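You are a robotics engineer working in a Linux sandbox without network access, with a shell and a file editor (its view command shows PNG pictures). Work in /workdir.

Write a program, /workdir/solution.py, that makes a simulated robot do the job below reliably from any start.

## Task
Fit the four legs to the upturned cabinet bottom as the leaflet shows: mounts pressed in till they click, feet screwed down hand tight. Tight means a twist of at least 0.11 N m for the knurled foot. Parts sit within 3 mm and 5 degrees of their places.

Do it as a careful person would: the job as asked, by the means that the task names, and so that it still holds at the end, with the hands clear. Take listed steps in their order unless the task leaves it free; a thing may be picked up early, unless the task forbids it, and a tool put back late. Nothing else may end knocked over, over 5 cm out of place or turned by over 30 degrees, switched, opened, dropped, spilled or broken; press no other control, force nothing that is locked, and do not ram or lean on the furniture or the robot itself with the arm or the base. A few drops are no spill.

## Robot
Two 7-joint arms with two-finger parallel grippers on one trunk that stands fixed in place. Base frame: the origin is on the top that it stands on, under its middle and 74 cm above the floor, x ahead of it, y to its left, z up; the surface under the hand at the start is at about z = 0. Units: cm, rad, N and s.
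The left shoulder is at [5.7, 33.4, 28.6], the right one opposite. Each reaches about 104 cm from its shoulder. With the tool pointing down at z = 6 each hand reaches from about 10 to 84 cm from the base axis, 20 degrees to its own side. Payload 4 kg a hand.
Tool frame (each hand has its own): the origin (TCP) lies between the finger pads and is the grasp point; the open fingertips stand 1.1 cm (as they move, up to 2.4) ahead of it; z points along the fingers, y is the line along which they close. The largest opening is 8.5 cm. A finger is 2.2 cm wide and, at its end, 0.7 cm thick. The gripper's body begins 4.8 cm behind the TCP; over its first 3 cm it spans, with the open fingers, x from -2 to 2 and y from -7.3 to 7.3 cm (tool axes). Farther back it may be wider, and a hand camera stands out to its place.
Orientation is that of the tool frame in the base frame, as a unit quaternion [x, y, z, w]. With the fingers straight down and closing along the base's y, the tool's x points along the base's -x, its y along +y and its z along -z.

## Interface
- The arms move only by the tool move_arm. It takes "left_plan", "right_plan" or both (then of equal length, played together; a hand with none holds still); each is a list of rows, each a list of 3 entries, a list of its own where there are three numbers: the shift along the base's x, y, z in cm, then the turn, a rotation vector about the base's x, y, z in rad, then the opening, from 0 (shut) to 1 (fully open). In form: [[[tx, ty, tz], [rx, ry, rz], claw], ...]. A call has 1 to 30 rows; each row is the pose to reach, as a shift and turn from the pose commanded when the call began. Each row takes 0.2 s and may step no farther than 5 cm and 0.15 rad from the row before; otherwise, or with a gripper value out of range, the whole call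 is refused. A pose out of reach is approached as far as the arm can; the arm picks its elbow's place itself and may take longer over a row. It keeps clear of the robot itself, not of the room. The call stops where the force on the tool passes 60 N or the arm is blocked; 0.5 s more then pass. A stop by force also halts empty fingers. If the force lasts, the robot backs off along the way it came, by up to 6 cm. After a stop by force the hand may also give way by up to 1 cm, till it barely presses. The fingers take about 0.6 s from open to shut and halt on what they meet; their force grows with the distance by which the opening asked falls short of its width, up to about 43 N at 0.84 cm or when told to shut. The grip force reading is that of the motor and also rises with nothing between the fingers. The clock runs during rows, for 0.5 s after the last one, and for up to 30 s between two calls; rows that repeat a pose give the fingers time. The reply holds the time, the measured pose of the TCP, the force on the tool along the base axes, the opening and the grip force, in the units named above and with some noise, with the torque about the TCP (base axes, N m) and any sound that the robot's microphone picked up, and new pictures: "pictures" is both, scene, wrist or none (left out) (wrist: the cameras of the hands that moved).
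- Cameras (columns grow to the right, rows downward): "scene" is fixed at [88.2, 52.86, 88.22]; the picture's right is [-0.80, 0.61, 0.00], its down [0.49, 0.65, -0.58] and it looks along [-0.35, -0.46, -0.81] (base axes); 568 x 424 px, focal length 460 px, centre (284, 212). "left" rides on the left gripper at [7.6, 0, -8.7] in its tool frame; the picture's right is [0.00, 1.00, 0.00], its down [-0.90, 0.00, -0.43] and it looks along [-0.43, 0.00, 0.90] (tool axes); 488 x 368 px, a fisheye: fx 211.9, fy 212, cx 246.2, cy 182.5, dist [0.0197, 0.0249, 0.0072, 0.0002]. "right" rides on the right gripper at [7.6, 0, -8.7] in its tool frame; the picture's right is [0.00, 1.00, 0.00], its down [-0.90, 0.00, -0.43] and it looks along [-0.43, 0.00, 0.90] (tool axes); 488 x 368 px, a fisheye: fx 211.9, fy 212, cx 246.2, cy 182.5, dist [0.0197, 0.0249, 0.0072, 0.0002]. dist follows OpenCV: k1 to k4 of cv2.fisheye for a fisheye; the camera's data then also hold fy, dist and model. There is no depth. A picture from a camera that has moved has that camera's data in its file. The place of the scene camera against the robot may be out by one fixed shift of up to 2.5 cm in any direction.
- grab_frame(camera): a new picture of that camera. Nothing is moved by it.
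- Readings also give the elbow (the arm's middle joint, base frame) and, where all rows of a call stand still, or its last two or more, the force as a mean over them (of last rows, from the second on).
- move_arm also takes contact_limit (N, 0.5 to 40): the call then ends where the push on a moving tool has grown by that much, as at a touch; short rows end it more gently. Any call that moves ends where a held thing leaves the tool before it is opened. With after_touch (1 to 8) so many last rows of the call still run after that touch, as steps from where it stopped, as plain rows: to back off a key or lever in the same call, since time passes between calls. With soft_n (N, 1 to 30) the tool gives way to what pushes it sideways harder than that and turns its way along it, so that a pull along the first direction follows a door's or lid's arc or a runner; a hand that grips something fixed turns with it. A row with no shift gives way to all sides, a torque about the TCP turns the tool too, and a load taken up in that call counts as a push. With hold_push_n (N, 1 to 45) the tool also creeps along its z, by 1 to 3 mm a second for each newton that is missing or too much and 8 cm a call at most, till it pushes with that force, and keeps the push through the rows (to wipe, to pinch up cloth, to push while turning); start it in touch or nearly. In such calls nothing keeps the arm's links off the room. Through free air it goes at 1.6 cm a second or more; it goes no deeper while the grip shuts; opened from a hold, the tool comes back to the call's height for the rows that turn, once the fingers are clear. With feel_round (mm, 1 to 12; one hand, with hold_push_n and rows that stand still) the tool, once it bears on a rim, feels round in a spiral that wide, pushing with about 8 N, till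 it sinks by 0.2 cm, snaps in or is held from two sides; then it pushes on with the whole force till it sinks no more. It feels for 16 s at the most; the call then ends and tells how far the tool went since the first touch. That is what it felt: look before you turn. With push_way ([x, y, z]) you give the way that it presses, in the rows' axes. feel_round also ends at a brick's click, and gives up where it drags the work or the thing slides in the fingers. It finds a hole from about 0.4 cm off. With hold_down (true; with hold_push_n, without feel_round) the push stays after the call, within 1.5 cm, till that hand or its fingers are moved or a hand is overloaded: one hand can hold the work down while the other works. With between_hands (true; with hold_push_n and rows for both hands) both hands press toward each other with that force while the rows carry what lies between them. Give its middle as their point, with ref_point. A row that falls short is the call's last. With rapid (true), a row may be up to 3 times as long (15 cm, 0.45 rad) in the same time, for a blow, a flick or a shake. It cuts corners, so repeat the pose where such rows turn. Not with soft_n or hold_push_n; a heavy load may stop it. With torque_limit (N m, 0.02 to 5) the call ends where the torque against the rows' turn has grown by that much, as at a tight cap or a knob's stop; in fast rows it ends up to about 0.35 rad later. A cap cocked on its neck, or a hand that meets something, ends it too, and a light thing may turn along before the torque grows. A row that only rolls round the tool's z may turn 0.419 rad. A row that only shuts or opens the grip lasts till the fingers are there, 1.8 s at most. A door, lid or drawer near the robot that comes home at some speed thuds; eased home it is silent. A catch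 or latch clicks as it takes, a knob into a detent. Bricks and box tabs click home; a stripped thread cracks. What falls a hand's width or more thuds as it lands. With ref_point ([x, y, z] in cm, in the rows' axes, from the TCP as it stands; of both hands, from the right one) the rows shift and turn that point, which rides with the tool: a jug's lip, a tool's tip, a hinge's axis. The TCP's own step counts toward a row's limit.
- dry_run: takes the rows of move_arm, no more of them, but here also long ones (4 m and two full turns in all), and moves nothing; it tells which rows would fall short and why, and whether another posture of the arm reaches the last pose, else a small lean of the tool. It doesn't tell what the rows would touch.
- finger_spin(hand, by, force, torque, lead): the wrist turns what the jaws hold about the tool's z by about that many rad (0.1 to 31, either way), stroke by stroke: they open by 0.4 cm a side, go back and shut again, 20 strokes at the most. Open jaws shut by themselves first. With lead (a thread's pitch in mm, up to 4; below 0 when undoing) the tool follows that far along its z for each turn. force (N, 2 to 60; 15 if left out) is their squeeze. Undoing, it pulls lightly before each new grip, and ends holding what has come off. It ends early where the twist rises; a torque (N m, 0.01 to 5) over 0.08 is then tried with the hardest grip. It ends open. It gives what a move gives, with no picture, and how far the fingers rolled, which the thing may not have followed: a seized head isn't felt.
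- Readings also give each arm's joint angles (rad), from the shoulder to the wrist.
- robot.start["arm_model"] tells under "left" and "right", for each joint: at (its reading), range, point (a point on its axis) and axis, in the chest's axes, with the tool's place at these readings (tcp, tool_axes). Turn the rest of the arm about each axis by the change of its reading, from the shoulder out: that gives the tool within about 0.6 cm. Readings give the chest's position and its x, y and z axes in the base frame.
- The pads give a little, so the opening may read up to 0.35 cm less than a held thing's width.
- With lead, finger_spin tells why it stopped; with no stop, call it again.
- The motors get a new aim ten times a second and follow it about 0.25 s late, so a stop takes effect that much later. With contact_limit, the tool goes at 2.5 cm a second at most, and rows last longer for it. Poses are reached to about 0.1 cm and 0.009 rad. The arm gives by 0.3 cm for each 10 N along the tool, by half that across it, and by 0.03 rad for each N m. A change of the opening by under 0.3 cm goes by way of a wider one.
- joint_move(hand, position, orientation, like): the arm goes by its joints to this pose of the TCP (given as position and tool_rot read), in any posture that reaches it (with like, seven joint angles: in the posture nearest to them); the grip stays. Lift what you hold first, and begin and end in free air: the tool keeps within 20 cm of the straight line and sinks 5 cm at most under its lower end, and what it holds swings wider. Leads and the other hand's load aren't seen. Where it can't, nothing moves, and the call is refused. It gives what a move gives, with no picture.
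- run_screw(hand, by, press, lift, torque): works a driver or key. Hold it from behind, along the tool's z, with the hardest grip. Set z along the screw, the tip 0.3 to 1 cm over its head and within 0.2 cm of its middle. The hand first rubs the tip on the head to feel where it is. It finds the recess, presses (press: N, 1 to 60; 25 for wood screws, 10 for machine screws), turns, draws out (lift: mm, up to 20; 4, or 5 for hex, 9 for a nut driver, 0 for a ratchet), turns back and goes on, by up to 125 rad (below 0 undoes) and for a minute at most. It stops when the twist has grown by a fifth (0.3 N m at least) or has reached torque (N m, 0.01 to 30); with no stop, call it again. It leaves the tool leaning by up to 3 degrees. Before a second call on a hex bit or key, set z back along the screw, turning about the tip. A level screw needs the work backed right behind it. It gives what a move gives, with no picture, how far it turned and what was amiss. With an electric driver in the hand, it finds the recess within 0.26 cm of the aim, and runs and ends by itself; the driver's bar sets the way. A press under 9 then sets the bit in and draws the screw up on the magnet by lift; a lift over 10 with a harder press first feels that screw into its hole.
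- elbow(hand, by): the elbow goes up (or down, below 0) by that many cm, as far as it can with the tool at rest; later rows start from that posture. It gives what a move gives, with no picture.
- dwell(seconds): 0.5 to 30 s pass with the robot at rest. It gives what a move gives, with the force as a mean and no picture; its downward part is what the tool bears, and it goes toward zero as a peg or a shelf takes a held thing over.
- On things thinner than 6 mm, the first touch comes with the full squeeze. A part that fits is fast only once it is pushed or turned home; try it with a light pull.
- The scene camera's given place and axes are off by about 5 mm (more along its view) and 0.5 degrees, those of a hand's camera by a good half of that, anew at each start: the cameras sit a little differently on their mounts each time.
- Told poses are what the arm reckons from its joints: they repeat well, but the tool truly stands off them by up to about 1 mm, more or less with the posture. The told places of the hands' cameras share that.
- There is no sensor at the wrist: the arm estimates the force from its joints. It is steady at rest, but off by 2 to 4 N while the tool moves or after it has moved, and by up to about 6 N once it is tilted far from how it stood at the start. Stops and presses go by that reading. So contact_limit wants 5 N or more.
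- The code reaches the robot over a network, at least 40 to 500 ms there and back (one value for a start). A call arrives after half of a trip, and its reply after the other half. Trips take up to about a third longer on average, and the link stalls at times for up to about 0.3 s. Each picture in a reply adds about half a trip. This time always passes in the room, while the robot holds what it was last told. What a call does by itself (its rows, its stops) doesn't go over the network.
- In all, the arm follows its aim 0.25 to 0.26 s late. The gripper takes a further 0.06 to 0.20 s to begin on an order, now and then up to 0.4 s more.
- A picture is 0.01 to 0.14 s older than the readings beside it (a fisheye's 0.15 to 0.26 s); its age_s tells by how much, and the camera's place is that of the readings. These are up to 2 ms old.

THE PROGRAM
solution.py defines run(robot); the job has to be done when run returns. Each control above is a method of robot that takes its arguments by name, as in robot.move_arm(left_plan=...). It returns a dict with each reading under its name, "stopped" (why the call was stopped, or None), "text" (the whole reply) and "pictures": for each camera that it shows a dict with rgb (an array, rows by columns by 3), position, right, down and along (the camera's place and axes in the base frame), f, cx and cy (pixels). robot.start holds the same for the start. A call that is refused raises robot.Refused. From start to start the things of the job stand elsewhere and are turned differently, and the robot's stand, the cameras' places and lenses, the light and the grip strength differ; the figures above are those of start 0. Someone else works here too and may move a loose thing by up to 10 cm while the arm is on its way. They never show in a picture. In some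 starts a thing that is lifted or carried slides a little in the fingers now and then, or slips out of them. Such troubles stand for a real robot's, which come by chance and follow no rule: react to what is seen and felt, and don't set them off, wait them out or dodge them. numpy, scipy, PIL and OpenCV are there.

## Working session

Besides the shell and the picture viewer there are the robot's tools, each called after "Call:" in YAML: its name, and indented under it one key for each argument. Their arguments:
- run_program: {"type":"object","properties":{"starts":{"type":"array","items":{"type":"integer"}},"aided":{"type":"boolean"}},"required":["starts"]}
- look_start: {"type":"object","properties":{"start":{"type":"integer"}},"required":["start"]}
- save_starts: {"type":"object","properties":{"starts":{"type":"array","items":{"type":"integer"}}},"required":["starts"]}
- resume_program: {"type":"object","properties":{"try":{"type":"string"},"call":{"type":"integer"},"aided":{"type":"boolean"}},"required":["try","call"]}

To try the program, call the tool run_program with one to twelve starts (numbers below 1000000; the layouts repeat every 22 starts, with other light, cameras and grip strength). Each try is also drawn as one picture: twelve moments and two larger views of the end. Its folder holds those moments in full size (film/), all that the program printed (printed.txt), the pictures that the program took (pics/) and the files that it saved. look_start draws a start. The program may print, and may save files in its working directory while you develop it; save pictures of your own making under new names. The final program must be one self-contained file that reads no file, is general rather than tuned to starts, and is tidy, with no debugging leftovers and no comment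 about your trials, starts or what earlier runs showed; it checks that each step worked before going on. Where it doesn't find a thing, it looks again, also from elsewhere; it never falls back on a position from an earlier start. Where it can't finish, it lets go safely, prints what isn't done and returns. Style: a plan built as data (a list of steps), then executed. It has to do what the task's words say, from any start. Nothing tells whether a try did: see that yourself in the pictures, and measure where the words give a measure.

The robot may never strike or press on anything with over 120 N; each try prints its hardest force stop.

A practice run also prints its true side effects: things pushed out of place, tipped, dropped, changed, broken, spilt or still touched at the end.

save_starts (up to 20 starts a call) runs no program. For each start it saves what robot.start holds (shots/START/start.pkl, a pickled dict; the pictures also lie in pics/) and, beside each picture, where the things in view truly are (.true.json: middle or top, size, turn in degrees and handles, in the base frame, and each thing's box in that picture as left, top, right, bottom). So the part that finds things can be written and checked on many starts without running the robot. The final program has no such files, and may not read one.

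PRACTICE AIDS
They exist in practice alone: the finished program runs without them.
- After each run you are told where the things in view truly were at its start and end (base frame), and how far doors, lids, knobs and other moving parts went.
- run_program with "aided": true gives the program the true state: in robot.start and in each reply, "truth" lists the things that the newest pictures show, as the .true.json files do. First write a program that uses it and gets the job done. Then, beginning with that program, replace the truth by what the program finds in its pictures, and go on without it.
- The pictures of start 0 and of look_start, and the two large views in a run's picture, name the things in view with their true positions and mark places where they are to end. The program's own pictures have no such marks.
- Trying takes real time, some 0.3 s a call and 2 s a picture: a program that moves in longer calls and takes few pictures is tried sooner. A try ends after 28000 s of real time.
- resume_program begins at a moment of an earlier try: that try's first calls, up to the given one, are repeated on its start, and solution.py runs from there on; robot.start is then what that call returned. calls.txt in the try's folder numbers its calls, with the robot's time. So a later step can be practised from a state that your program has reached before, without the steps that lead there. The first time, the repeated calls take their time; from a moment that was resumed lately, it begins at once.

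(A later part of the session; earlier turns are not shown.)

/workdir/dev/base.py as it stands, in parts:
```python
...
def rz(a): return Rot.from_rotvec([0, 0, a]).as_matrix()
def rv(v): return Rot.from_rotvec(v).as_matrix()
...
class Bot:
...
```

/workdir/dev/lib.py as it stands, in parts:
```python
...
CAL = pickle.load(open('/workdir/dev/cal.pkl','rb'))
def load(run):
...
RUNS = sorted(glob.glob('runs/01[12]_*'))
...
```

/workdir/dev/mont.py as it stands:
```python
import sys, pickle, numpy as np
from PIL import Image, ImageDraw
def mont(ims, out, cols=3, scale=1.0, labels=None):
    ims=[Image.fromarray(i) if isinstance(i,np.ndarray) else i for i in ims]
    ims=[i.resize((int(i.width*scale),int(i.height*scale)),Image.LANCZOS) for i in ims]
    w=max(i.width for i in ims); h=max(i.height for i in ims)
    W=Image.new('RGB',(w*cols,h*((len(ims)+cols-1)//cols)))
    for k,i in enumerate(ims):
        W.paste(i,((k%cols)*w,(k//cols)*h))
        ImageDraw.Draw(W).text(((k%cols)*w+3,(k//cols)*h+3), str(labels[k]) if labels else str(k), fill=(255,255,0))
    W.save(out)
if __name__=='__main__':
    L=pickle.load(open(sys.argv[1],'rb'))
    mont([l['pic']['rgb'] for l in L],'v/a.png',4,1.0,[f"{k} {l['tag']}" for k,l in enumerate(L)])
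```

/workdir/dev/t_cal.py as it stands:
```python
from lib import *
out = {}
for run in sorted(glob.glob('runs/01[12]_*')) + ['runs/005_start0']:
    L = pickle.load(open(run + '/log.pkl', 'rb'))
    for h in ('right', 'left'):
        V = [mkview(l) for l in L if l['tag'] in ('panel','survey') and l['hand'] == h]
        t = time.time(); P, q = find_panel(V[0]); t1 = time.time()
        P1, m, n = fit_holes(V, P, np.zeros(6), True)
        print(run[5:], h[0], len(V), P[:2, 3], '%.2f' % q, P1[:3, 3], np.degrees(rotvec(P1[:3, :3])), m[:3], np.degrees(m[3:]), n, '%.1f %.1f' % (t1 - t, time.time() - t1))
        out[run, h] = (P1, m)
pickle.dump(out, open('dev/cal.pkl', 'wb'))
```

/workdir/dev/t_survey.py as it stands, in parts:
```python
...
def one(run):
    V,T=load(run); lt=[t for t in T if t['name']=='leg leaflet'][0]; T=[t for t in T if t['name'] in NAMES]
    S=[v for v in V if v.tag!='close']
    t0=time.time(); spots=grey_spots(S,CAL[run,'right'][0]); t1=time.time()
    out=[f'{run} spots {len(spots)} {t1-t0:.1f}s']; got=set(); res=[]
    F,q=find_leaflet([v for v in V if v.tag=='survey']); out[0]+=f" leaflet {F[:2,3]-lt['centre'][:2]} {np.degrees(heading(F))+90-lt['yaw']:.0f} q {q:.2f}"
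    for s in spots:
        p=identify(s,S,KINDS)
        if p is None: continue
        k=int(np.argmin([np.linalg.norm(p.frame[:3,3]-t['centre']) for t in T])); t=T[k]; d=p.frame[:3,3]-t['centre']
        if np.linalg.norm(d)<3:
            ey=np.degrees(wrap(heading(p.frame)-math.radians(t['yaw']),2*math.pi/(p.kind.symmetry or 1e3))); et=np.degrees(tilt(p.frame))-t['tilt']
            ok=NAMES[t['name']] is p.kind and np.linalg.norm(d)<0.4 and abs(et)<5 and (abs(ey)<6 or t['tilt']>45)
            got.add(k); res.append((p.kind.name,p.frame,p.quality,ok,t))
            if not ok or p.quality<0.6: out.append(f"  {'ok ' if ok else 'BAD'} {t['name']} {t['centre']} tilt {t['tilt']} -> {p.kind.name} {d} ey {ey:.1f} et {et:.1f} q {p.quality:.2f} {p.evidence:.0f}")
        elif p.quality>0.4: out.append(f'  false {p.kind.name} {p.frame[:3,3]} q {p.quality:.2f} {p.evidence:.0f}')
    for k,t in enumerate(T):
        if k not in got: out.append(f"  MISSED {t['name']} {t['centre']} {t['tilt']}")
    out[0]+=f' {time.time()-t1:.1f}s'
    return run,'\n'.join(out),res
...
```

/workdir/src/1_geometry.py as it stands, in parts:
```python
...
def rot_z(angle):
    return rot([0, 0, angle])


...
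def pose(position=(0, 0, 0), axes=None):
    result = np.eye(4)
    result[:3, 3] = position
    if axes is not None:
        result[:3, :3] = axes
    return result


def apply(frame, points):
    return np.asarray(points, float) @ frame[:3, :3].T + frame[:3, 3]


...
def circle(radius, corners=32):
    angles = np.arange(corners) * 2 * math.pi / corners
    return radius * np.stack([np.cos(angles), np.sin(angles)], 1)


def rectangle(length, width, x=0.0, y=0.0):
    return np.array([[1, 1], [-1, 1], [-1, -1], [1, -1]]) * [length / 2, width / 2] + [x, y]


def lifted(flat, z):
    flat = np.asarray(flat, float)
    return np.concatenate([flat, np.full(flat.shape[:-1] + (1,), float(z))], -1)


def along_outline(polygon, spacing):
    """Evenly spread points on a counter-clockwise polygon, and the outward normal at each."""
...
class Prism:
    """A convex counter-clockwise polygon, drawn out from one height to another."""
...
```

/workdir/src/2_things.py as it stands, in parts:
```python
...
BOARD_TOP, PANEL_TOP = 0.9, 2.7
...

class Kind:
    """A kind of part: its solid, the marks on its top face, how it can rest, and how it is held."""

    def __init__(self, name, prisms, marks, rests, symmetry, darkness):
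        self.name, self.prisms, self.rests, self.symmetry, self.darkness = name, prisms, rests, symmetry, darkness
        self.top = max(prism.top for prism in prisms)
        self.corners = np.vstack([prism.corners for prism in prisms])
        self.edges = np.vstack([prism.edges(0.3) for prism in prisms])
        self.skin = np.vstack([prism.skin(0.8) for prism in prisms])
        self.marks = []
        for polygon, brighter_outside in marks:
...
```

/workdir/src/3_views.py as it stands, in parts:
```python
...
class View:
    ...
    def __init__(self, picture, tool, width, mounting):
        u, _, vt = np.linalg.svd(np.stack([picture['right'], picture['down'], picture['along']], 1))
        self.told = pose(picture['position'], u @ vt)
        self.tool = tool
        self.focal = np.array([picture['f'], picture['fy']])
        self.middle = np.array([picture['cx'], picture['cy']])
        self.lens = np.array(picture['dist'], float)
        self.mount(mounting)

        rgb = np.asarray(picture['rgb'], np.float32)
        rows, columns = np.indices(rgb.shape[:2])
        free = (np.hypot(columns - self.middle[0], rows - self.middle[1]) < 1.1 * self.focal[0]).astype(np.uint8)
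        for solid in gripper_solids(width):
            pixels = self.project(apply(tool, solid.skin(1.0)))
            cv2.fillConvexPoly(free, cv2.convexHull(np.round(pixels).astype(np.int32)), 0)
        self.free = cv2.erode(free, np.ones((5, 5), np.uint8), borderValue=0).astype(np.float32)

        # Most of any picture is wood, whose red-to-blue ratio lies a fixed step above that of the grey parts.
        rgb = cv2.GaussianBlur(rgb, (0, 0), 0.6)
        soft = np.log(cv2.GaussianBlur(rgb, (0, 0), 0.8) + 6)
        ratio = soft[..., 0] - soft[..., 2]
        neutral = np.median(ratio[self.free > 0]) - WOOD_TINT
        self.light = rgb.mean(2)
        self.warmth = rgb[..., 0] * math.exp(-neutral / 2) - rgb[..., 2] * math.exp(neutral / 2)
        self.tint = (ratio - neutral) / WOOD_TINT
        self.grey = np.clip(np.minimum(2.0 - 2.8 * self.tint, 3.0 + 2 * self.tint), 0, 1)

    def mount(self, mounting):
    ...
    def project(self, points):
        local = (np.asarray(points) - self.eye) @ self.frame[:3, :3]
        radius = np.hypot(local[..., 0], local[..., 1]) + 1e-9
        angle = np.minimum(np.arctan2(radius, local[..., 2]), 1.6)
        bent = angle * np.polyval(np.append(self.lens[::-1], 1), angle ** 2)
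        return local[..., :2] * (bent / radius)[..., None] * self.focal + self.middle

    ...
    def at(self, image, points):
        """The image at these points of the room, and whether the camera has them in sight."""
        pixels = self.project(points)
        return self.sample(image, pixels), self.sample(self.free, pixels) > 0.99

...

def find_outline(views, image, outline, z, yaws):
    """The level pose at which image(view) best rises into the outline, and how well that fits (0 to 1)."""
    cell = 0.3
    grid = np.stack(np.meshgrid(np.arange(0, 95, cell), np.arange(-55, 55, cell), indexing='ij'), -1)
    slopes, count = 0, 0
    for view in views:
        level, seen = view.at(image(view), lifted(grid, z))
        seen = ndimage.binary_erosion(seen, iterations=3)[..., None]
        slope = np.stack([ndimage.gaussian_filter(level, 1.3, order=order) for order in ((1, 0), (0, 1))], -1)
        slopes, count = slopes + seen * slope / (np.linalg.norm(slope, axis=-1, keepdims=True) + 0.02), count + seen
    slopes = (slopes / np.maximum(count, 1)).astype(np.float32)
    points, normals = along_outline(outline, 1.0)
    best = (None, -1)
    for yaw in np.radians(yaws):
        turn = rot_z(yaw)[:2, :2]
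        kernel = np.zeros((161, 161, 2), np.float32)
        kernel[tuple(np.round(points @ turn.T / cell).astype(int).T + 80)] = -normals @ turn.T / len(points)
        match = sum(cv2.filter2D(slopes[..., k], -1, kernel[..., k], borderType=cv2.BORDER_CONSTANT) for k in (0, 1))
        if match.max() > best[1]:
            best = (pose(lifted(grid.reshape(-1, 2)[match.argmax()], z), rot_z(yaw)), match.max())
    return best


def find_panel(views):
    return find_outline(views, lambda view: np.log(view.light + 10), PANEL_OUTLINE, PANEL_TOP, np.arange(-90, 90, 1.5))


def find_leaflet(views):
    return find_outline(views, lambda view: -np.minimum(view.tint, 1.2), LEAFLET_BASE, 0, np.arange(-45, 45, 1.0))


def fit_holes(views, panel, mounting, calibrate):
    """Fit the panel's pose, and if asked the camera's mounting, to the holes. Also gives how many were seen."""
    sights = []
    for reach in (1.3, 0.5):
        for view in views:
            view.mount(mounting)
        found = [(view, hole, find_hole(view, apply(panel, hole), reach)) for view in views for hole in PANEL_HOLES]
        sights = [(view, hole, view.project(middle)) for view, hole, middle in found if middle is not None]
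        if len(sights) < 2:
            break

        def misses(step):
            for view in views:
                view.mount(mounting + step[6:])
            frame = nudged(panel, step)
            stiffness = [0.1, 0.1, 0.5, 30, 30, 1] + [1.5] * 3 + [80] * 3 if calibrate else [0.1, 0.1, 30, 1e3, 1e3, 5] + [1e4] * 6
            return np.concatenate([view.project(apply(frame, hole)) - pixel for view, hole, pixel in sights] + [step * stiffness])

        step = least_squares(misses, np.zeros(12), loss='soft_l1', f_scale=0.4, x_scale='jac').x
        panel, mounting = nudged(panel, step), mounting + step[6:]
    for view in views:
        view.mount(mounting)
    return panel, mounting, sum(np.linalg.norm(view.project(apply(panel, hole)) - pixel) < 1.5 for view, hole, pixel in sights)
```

View /workdir/v/a.png

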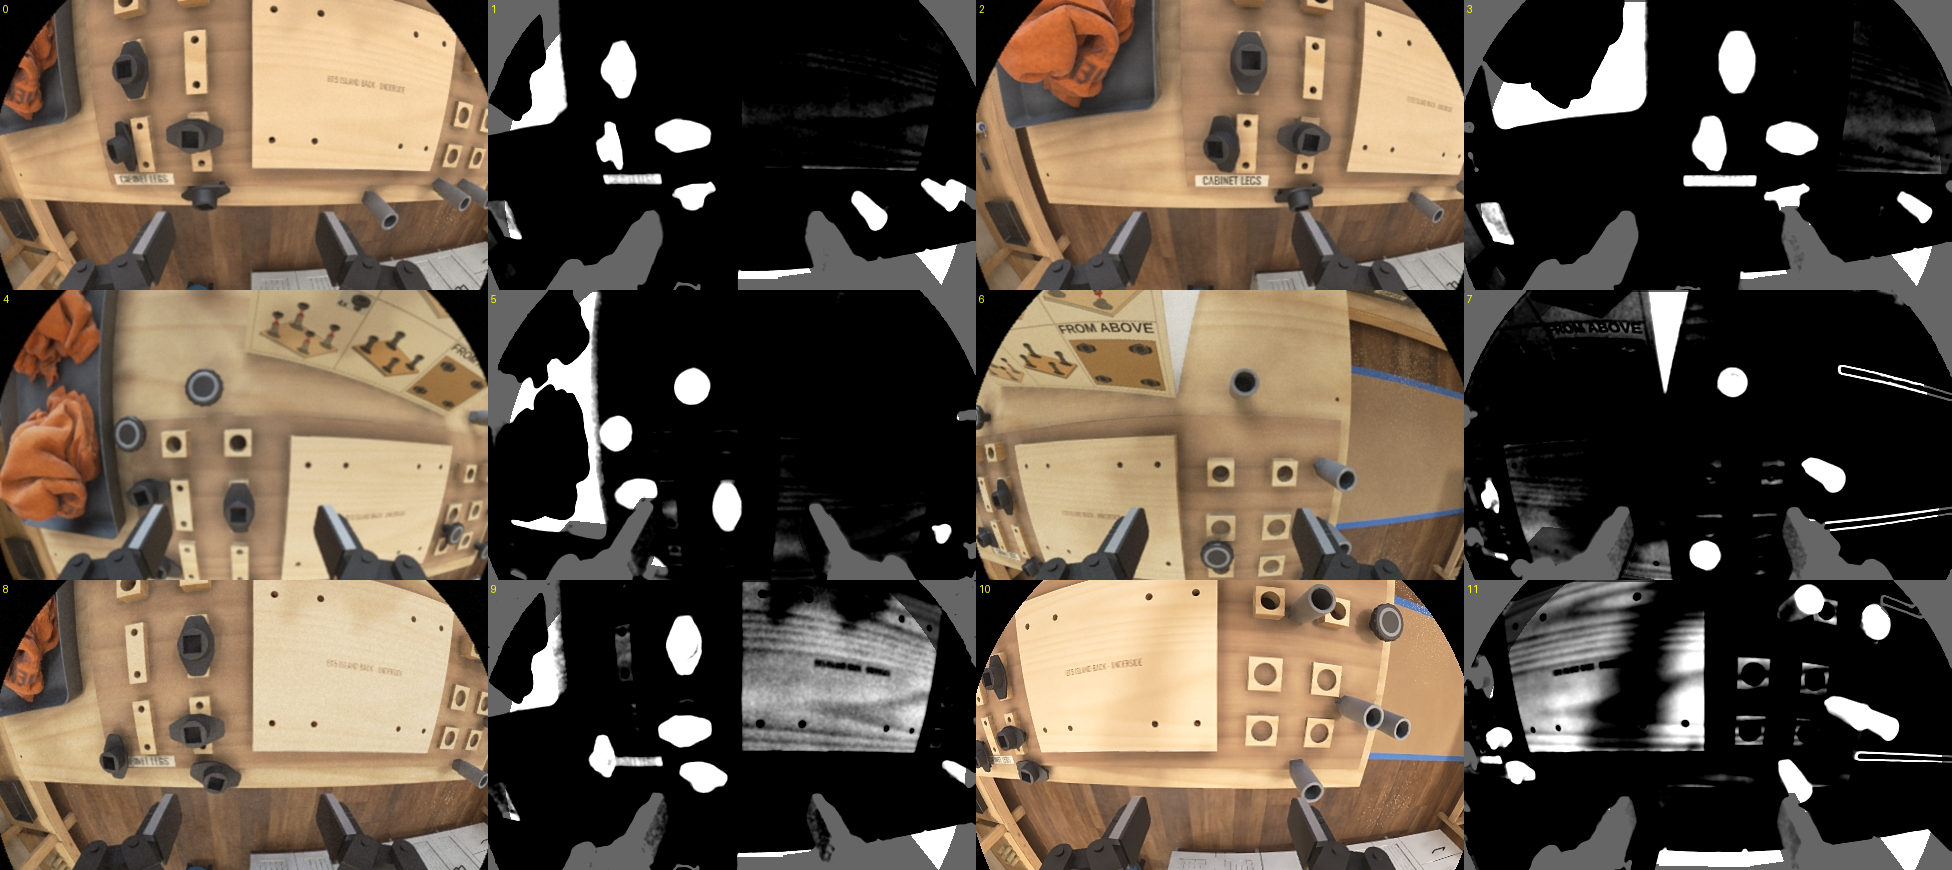

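```bash
cd /workdir && python - <<'EOF'
s=open('src/3_views.py').read()
s=s.replace('''        self.grey = np.clip(np.minimum(2.0 - 2.8 * self.tint, 3.0 + 2 * self.tint), 0, 1)
''','''        glare = 0.4 * np.log(self.light / np.median(self.light[self.free > 0]) + 1e-3).clip(-0.6, 1)
        glare += ((self.light - 175) / 100).clip(0, 1)
        self.grey = np.clip(np.minimum(1.8 - 2.8 * (self.tint + glare), 3.5 + 2 * self.tint), 0, 1)
''')
s=s.replace('''def find_outline(views, image, outline, z, yaws):
    """The level pose at which image(view) best rises into the outline, and how well that fits (0 to 1)."""
    cell = 0.3
    grid = np.stack(np.meshgrid(np.arange(0, 95, cell), np.arange(-55, 55, cell), indexing='ij'), -1)
''','''def find_outline(views, image, outline, near, reach, yaws):
    """The level pose near a point at which image(view) best rises into the outline, and how well (0 to 1)."""
    cell = 0.3
    steps = np.arange(-reach - 24, reach + 24, cell)
    grid = lifted(np.stack(np.meshgrid(steps, steps, indexing='ij'), -1), 0) + near
''')
s=s.replace("view.at(image(view), lifted(grid, z))","view.at(image(view), grid)")
s=s.replace('''borderType=cv2.BORDER_CONSTANT) for k in (0, 1))
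''','''borderType=cv2.BORDER_CONSTANT) for k in (0, 1))
        match[np.abs(grid - near).max(-1) > reach] = -1
''')
s=s.replace("pose(lifted(grid.reshape(-1, 2)[match.argmax()], z), rot_z(yaw))","pose(grid.reshape(-1, 3)[match.argmax()], rot_z(yaw))")
a=s.index('def find_panel'); b=s.index('def fit_holes')
s=s[:a]+'''def find_panel(views):
    return find_outline(views, lambda view: np.log(view.light + 10), PANEL_OUTLINE,
                        np.array([52, 0, PANEL_TOP]), 24, np.arange(-90, 90, 1.5))


def find_leaflet(views, panel):
    """It stands between the panel and the robot, and is paler than the wood."""
    return find_outline(views, lambda view: -np.minimum(view.tint, 1.2), LEAFLET_BASE,
                        np.array([panel[0, 3] - 36, panel[1, 3], 0]), 11, np.arange(-30, 30, 1.0))


'''+s[b:]
open('src/3_views.py','w').write(s)
EOF
sed -i "s/find_leaflet(\[v for v in V if v.tag=='survey'\])/find_leaflet([v for v in V if v.tag=='survey'],CAL[run,'right'][0])/" dev/t_survey.py; sed -i 's/find_panel(V\[0\])/find_panel(V[:1])/' dev/t_cal.py
OMP_NUM_THREADS=1 OPENBLAS_NUM_THREADS=1 python dev/t_survey.py
```

```text
runs/011_start0 spots 24 0.6s leaflet [-0.12  0.13] -1 q 0.54 20.4s
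runs/011_start12 spots 19 0.6s leaflet [-0.12 -0.16] -1 q 0.60 17.8s
runs/011_start18 spots 19 0.6s leaflet [0.1  0.02] -1 q 0.74 15.9s
  MISSED leg mount [59.2, -32.8, 2.8] 29
runs/011_start2 spots 18 0.6s leaflet [-0.15  0.  ] 0 q 0.68 17.0s
runs/011_start3 spots 19 0.6s leaflet [-0.01 -0.03] -1 q 0.67 17.3s
runs/011_start6 spots 18 0.6s leaflet [-0.07  0.29] -1 q 0.52 16.7s
runs/012_start23 spots 22 0.7s leaflet [ 0.1  -0.04] -1 q 0.40 20.2s
  BAD cabinet leg [72.8, 4.8, 4.3] tilt 0 -> leg [ 0.17  0.11 -0.39] ey 2.4 et 0.5 q 0.64 115
  BAD cabinet leg [32.8, 24.8, 4.3] tilt 0 -> leg [-0.01 -0.01 -0.16] ey -15.1 et 0.2 q 0.67 48
  BAD knurled foot [38.6, -43.6, 2.9] tilt 0 -> leg [ 0.75 -2.37  1.13] ey -28.3 et 95.5 q 0.17 -62
runs/012_start26 spots 22 0.6s leaflet [-0.12 -0.01] 0 q 0.68 19.4s
runs/012_start27 spots 23 0.6s leaflet [-0.06  0.28] 0 q 0.69 20.6s
  ok  cabinet leg [72.1, 29.4, 4.3] tilt 0 -> leg [-0.14  0.12 -0.12] ey 2.0 et 0.7 q 0.54 61
runs/012_start29 spots 22 0.6s leaflet [0.12 0.05] 0 q 0.73 19.0s
runs/012_start30 spots 24 0.6s leaflet [0.2  0.05] 1 q 0.66 22.7s
  BAD cabinet leg [73.9, 36.0, 4.3] tilt 0 -> leg [-0.35 -0.17  0.52] ey 21.9 et 172.7 q 0.34 -21
runs/012_start32 spots 19 0.6s leaflet [-0.04 -0.01] 0 q 0.49 18.9s
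runs/012_start33 spots 22 0.7s leaflet [-0.   -0.45] -1 q 0.69 19.4s
runs/012_start35 spots 20 0.6s leaflet [-0.03  0.08] -1 q 0.55 18.4s
runs/012_start36 spots 20 0.6s leaflet [ 1.15 -0.24] -3 q 0.44 18.6s
runs/012_start41 spots 18 0.5s leaflet [-0.01  0.06] 1 q 0.55 16.8s
runs/012_start43 spots 25 0.6s leaflet [0.16 0.31] 0 q 0.72 16.7s
runs/012_start47 spots 22 0.5s leaflet [0.01 0.08] 0 q 0.63 15.5s
```

```bash
cd /workdir && cat > dev/e9.py <<'EOF'
def run(robot):
    import time
    for rows in ([[[10,0,-10],[0,0,0],1]], [[[10,0,-10],[0,0,0],1],[[60,0,-10],[0,0,0],1]], [[[0,0,0],[0,0,1.5],1]], [[[0,0,0],[0,0,-2.5],1],[[0,0,0],[0,0,2*math.pi-4.5],1]], [[[25,0,-20],[0,0.5,0],1]]):
        r = robot.dry_run(right_plan=rows); print({k: v for k, v in r.items()})
    b = Bot(robot)
    rows = [[[0,0,0], Rot.from_matrix(rv([0.4*k/30,0,0]) @ rz(-0.13*k)).as_rotvec().tolist(), 1] for k in range(1,31)]
    r = robot.move_arm(right_plan=rows); print(r['text']); print(list(r.keys()))
EOF
cat dev/base.py dev/e9.py > solution.py
python - <<'EOF'
s=open('/workdir/src/2_things.py').read()
s=s.replace('''

class Kind:''','''
# The job board as it lies under the panel, its holders, and the room that clutter beside it may take up.
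BOARD = ([box(-80, 80, -100, 100, -20, 0), box(-16.5, 17.5, -44, 44, 0, BOARD_TOP)]
         + [Prism(rectangle(3.6, 3.6, -12.5, y), 0, 3.7) for y in (-34.5, -25, 25, 34.5)]
         + [Prism(rectangle(8.8, 2.4, x, -y), 0, 2.3) for x in (-2.1, 9.7) for y in (25, 34.5)]
         + [Prism(rectangle(4.8, 4.8, x, y), 0, 2.3) for x in (-2.1, 9.7) for y in (25, 34.5)])
CLUTTER = [box(-60, 8, -90, -47, 0, 5.2), box(-55, 4, -90, -50, 0, 15.5)]


class Kind:''')
open('/workdir/src/2_things.py','w').write(s)
EOF
cat > dev/t_jig.py <<'EOF'
from lib import *
ims=[]
for run,ks in [('runs/012_start36',(1,5,6,7)),('runs/012_start27',(7,18,20,24))]:
    V,T=load(run); F=CAL[run,'right'][0].copy(); F[2,3]=0
    for k in ks:
        v=V[k]; im=cv2.resize(v.rgb,None,fx=1.3,fy=1.3)
        for pr in BOARD[1:]+CLUTTER:
            for p in v.project(apply(F,lifted(along_outline(pr.polygon,0.8)[0],pr.top))): cv2.circle(im,tuple(np.round((p+.5)*1.3-.5).astype(int)),1,(0,255,0),-1)
        ims.append(im[:330])
mont(ims,'v/a.png',3)
EOF
python dev/t_jig.py
```

```text
(no output)
```

Call:
run_program:
  starts: [0]
  aided: true

```text
start 0: the program ran to its end; ended at 8 s after 6 calls; force stops 0; side effects: none; picture: runs/013_start0/film.png
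truly, at the start (base frame, cm): cabinet leg middle [37.4, 31.0, 5.2], turned 36.0 degrees; cabinet leg middle [63.3, 30.8, 5.2], turned 87.0 degrees; cabinet leg middle [68.6, 23.7, 5.2], turned 92.0 degrees; cabinet leg middle [47.0, 46.4, 5.2], turned 87.0 degrees; leg mount middle [71.0, -23.1, 2.0], turned -89.0 degrees; leg mount middle [69.9, -33.5, 2.9], turned 85.0 degrees; leg mount middle [54.1, -27.4, 2.8], turned -12.0 degrees; leg mount middle [51.4, -37.9, 2.9], turned 1.0 degrees; knurled foot middle [40.5, -22.0, 3.1], turned 90.0 degrees; knurled foot middle [33.9, -26.8, 2.0], turned 0.0 degrees; knurled foot middle [51.0, 38.9, 2.9], turned -39.0 degrees; knurled foot middle [36.7, 41.5, 2.9], turned -62.0 degrees; cabinet bottom panel middle [53.0, 3.0, 1.8], turned 90.0 degrees; leg job board middle [53.5, 3.0, 1.9], turned 90.0 degrees; leg leaflet middle [20.5, 4.2, 13.3], turned 89.0 degrees
truly, at the end (base frame, cm): cabinet leg middle [37.4, 31.0, 5.2], turned 36.0 degrees; cabinet leg middle [63.3, 30.8, 5.2], turned 87.0 degrees; cabinet leg middle [68.6, 23.7, 5.2], turned 92.0 degrees; cabinet leg middle [47.0, 46.4, 5.2], turned 87.0 degrees; leg mount middle [71.0, -23.1, 2.0], turned -89.0 degrees; leg mount middle [69.9, -33.5, 2.9], turned 85.0 degrees; leg mount middle [54.1, -27.4, 2.8], turned -12.0 degrees; leg mount middle [51.4, -37.9, 2.9], turned 1.0 degrees; knurled foot middle [40.5, -22.0, 3.1], turned 90.0 degrees; knurled foot middle [33.9, -26.8, 2.0], turned 0.0 degrees; knurled foot middle [51.0, 38.9, 2.9], turned -39.0 degrees; knurled foot middle [36.7, 41.5, 2.9], turned -62.0 degrees; cabinet bottom panel middle [53.0, 3.0, 1.8], turned 90.0 degrees; leg job board middle [53.5, 3.0, 1.9], turned 90.0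 degrees; leg leaflet middle [20.5, 4.2, 13.3], turned 89.0 degrees
[69.9, -33.5, 2.9], 'size': [8.6, 5.0, 3.9], 'yaw': 85.0, 'tilt': 0, 'foot_top_z': [0.9, 4.8]}, {'name': 'leg mount', 'centre': [54.1, -27.4, 2.8], 'size': [8.6, 5.0, 3.9], 'yaw': -12.0, 'tilt': 29, 'foot_top_z': [-0.1, 5.7]}, {'name': 'leg mount', 'centre': [51.4, -37.9, 2.9], 'size': [8.6, 5.0, 3.9], 'yaw': 1.0, 'tilt': 0, 'foot_top_z': [0.9, 4.8]}, {'name': 'knurled foot', 'centre': [40.5, -22.0, 3.1], 'size': [5.4, 5.4, 4.0], 'yaw': 90.0, 'tilt': 0, 'foot_top_z': [1.1, 5.1]}, {'name': 'knurled foot', 'centre': [33.9, -26.8, 2.0], 'size': [5.4, 5.4, 4.0], 'yaw': 0.0, 'tilt': 0, 'foot_top_z': [0.0, 4.0]}, {'name': 'knurled foot', 'centre': [51.0, 38.9, 2.9], 'size': [5.4, 5.4, 4.0], 'yaw': -39.0, 'tilt': 0, 'foot_top_z': [0.9, 4.9]}, {'name': 'knurled foot', 'centre': [36.7, 41.5, 2.9], 'size': [5.4, 5.4, 4.0], 'yaw': -62.0, 'tilt': 0, 'foot_top_z': [0.9, 4.9]}, {'name': 'cabinet bottom panel', 'centre': [53.0, 3.0, 1.8], 'size': [34.4, 27.0, 1.8], 'yaw': 90.0, 'tilt': 0, 'foot_top_z': [0.9, 2.7]}, {'name': 'leg job board', 'centre': [53.5, 3.0, 1.9], 'size': [88.0, 34.0, 3.7], 'yaw': 90.0, 'tilt': 0, 'foot_top_z': [0.0, 3.7]}, {'name': 'leg leaflet', 'centre': [20.5, 4.2, 13.3], 'size': [42.0, 19.3, 26.5], 'yaw': 89.0, 'tilt': 0, 'foot_top_z': [0.0, 26.5]}], 'pictures': {}}
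clock: 8.3
left_position: [45.88, 29.16, 31.94]
left_tool_rot: [0.0, 1.0, 0.0, 0.001]
left_wrist_force: [2.2, -0.8, -0.4]
left_moment: [0.13, 0.24, 0.12]
left_opening: 8.53
left_gripper_force: 0.0
left_joint angles: [-0.705, 0.457, -1.211, 1.539, 0.429, 1.442, 2.615]
left_elbow: [19.09, 45.4, 66.59]
right_position: [43.02, -16.4, 29.16]
right_tool_rot: [0.911, -0.363, -0.074, -0.183]
right_wrist_force: [-0.4, 0.7, -0.3]
right_moment: [0.06, -0.14, -0.18]
right_opening: 8.53
right_gripper_force: 0.0
right_joint angles: [0.003, 0.206, -0.141, 1.763, -0.401, 1.15, -0.738]
right_elbow: [14.54, -33.51, 69.81]
right joints allow a turn about the tool's z of: [2.443, -5.411]
chest position: [-0.01, 0.0, 28.59]
chest axes: [[1.0, 0.0, 0.0], [0.0, 1.0, 0.0], [0.0, 0.0, 1.0]]
['stopped', 'text', 'clock', 'left_position', 'left_tool_rot', 'left_wrist_force', 'left_moment', 'left_opening', 'left_gripper_force', 'left_joint angles', 'left_elbow', 'right_position', 'right_tool_rot', 'right_wrist_force', 'right_moment', 'right_opening', 'right_gripper_force', 'right_joint angles', 'right_elbow', "right joints allow a turn about the tool's z of", 'chest position', 'chest axes', 'truth', 'pictures']
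```

View /workdir/v/a.png

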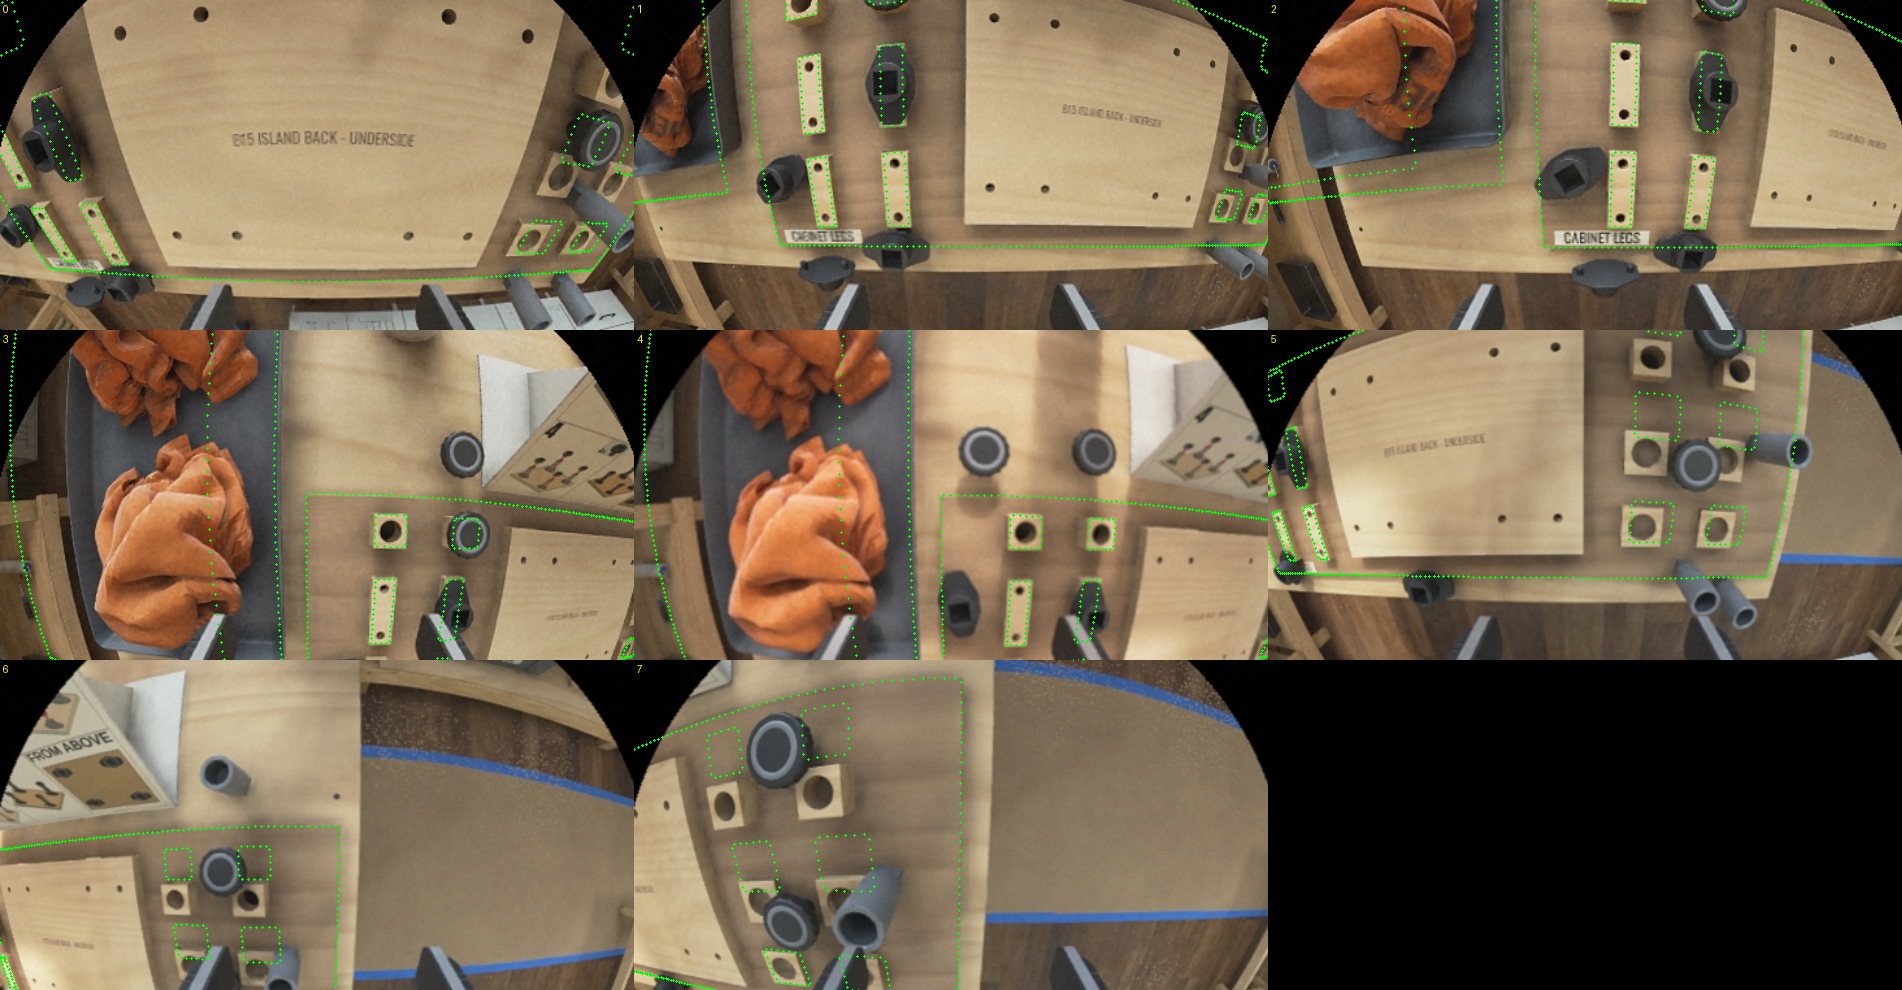

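```bash
cd /workdir && cut -c1-420 runs/013_start0/printed.txt | head -5 | sed "s/'truth'.*//" ; cat > dev/t_jig2.py <<'EOF'
from lib import *
xs=np.arange(-16,18,0.05); ys=np.arange(18,42,0.05); G=np.stack(np.meshgrid(xs,ys),-1)
ims=[]
for z in (2.2,3.7):
    acc=[]
    for run in RUNS[6:12]:
        V,T=load(run); F=CAL[run,'left'][0].copy(); F[2,3]=0
        for v in V:
            if v.hand=='left' and v.tag=='survey':
                im,seen=v.at(v.light/np.median(v.light[v.free>0]),apply(F,lifted(G,z))); acc.append(np.where(seen,im,np.nan))
    m=np.nan_to_num(np.nanmedian(acc,0)); im=np.repeat((np.clip((m-0.5),0,1)*255).astype(np.uint8)[...,None],3,2).copy()
    for k in range(0,680,40): im[::5,k]=(255,0,0); cv2.putText(im,str(k//20-16),(k+2,12),0,0.4,(255,255,0))
    for k in range(0,480,40): im[k,::5]=(255,0,0); cv2.putText(im,str(k//20+18),(2,k+12),0,0.4,(255,255,0))
    ims.append(im)
mont(ims,'v/a.png',2)
EOF
python dev/t_jig2.py 2>/dev/null
```

```text
{'stopped': None, 'text': 'every row is in reach', 'every row is in reach': '', 
{'stopped': None, 'text': 'right hand would fall short: row 2 (row 2: joint 4 at its end (1 is at the shoulder); short by 28.5 cm and 0.0 rad; no clear posture reaches the last pose from here)', 'right hand would fall short': 'row 2 (row 2: joint 4 at its end (1 is at the shoulder); short by 28.5 cm and 0.0 rad; no clear posture reaches the last pose from here)', 
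{'stopped': None, 'text': 'every row is in reach', 'every row is in reach': '', 
{'stopped': None, 'text': 'right hand would fall short: row 2 (row 2: joint 6, 7 at its end (1 is at the shoulder); short by 0.1 cm and 0.279 rad; another posture of the arm reaches the last pose)', 'right hand would fall short': 'row 2 (row 2: joint 6, 7 at its end (1 is at the shoulder); short by 0.1 cm and 0.279 rad; another posture of the arm reaches the last pose)', 
{'stopped': None, 'text': 'right hand would fall short: row 1 (row 1: joint 6 at its end (1 is at the shoulder); short by 5.3 cm and 0.087 rad; no clear posture reaches the last pose from here; it does with the tool turned by [0.332, -0.367, -0.175] rad about the base axes)', 'right hand would fall short': 'row 1 (row 1: joint 6 at its end (1 is at the shoulder); short by 5.3 cm and 0.087 rad; no clear posture reache
```

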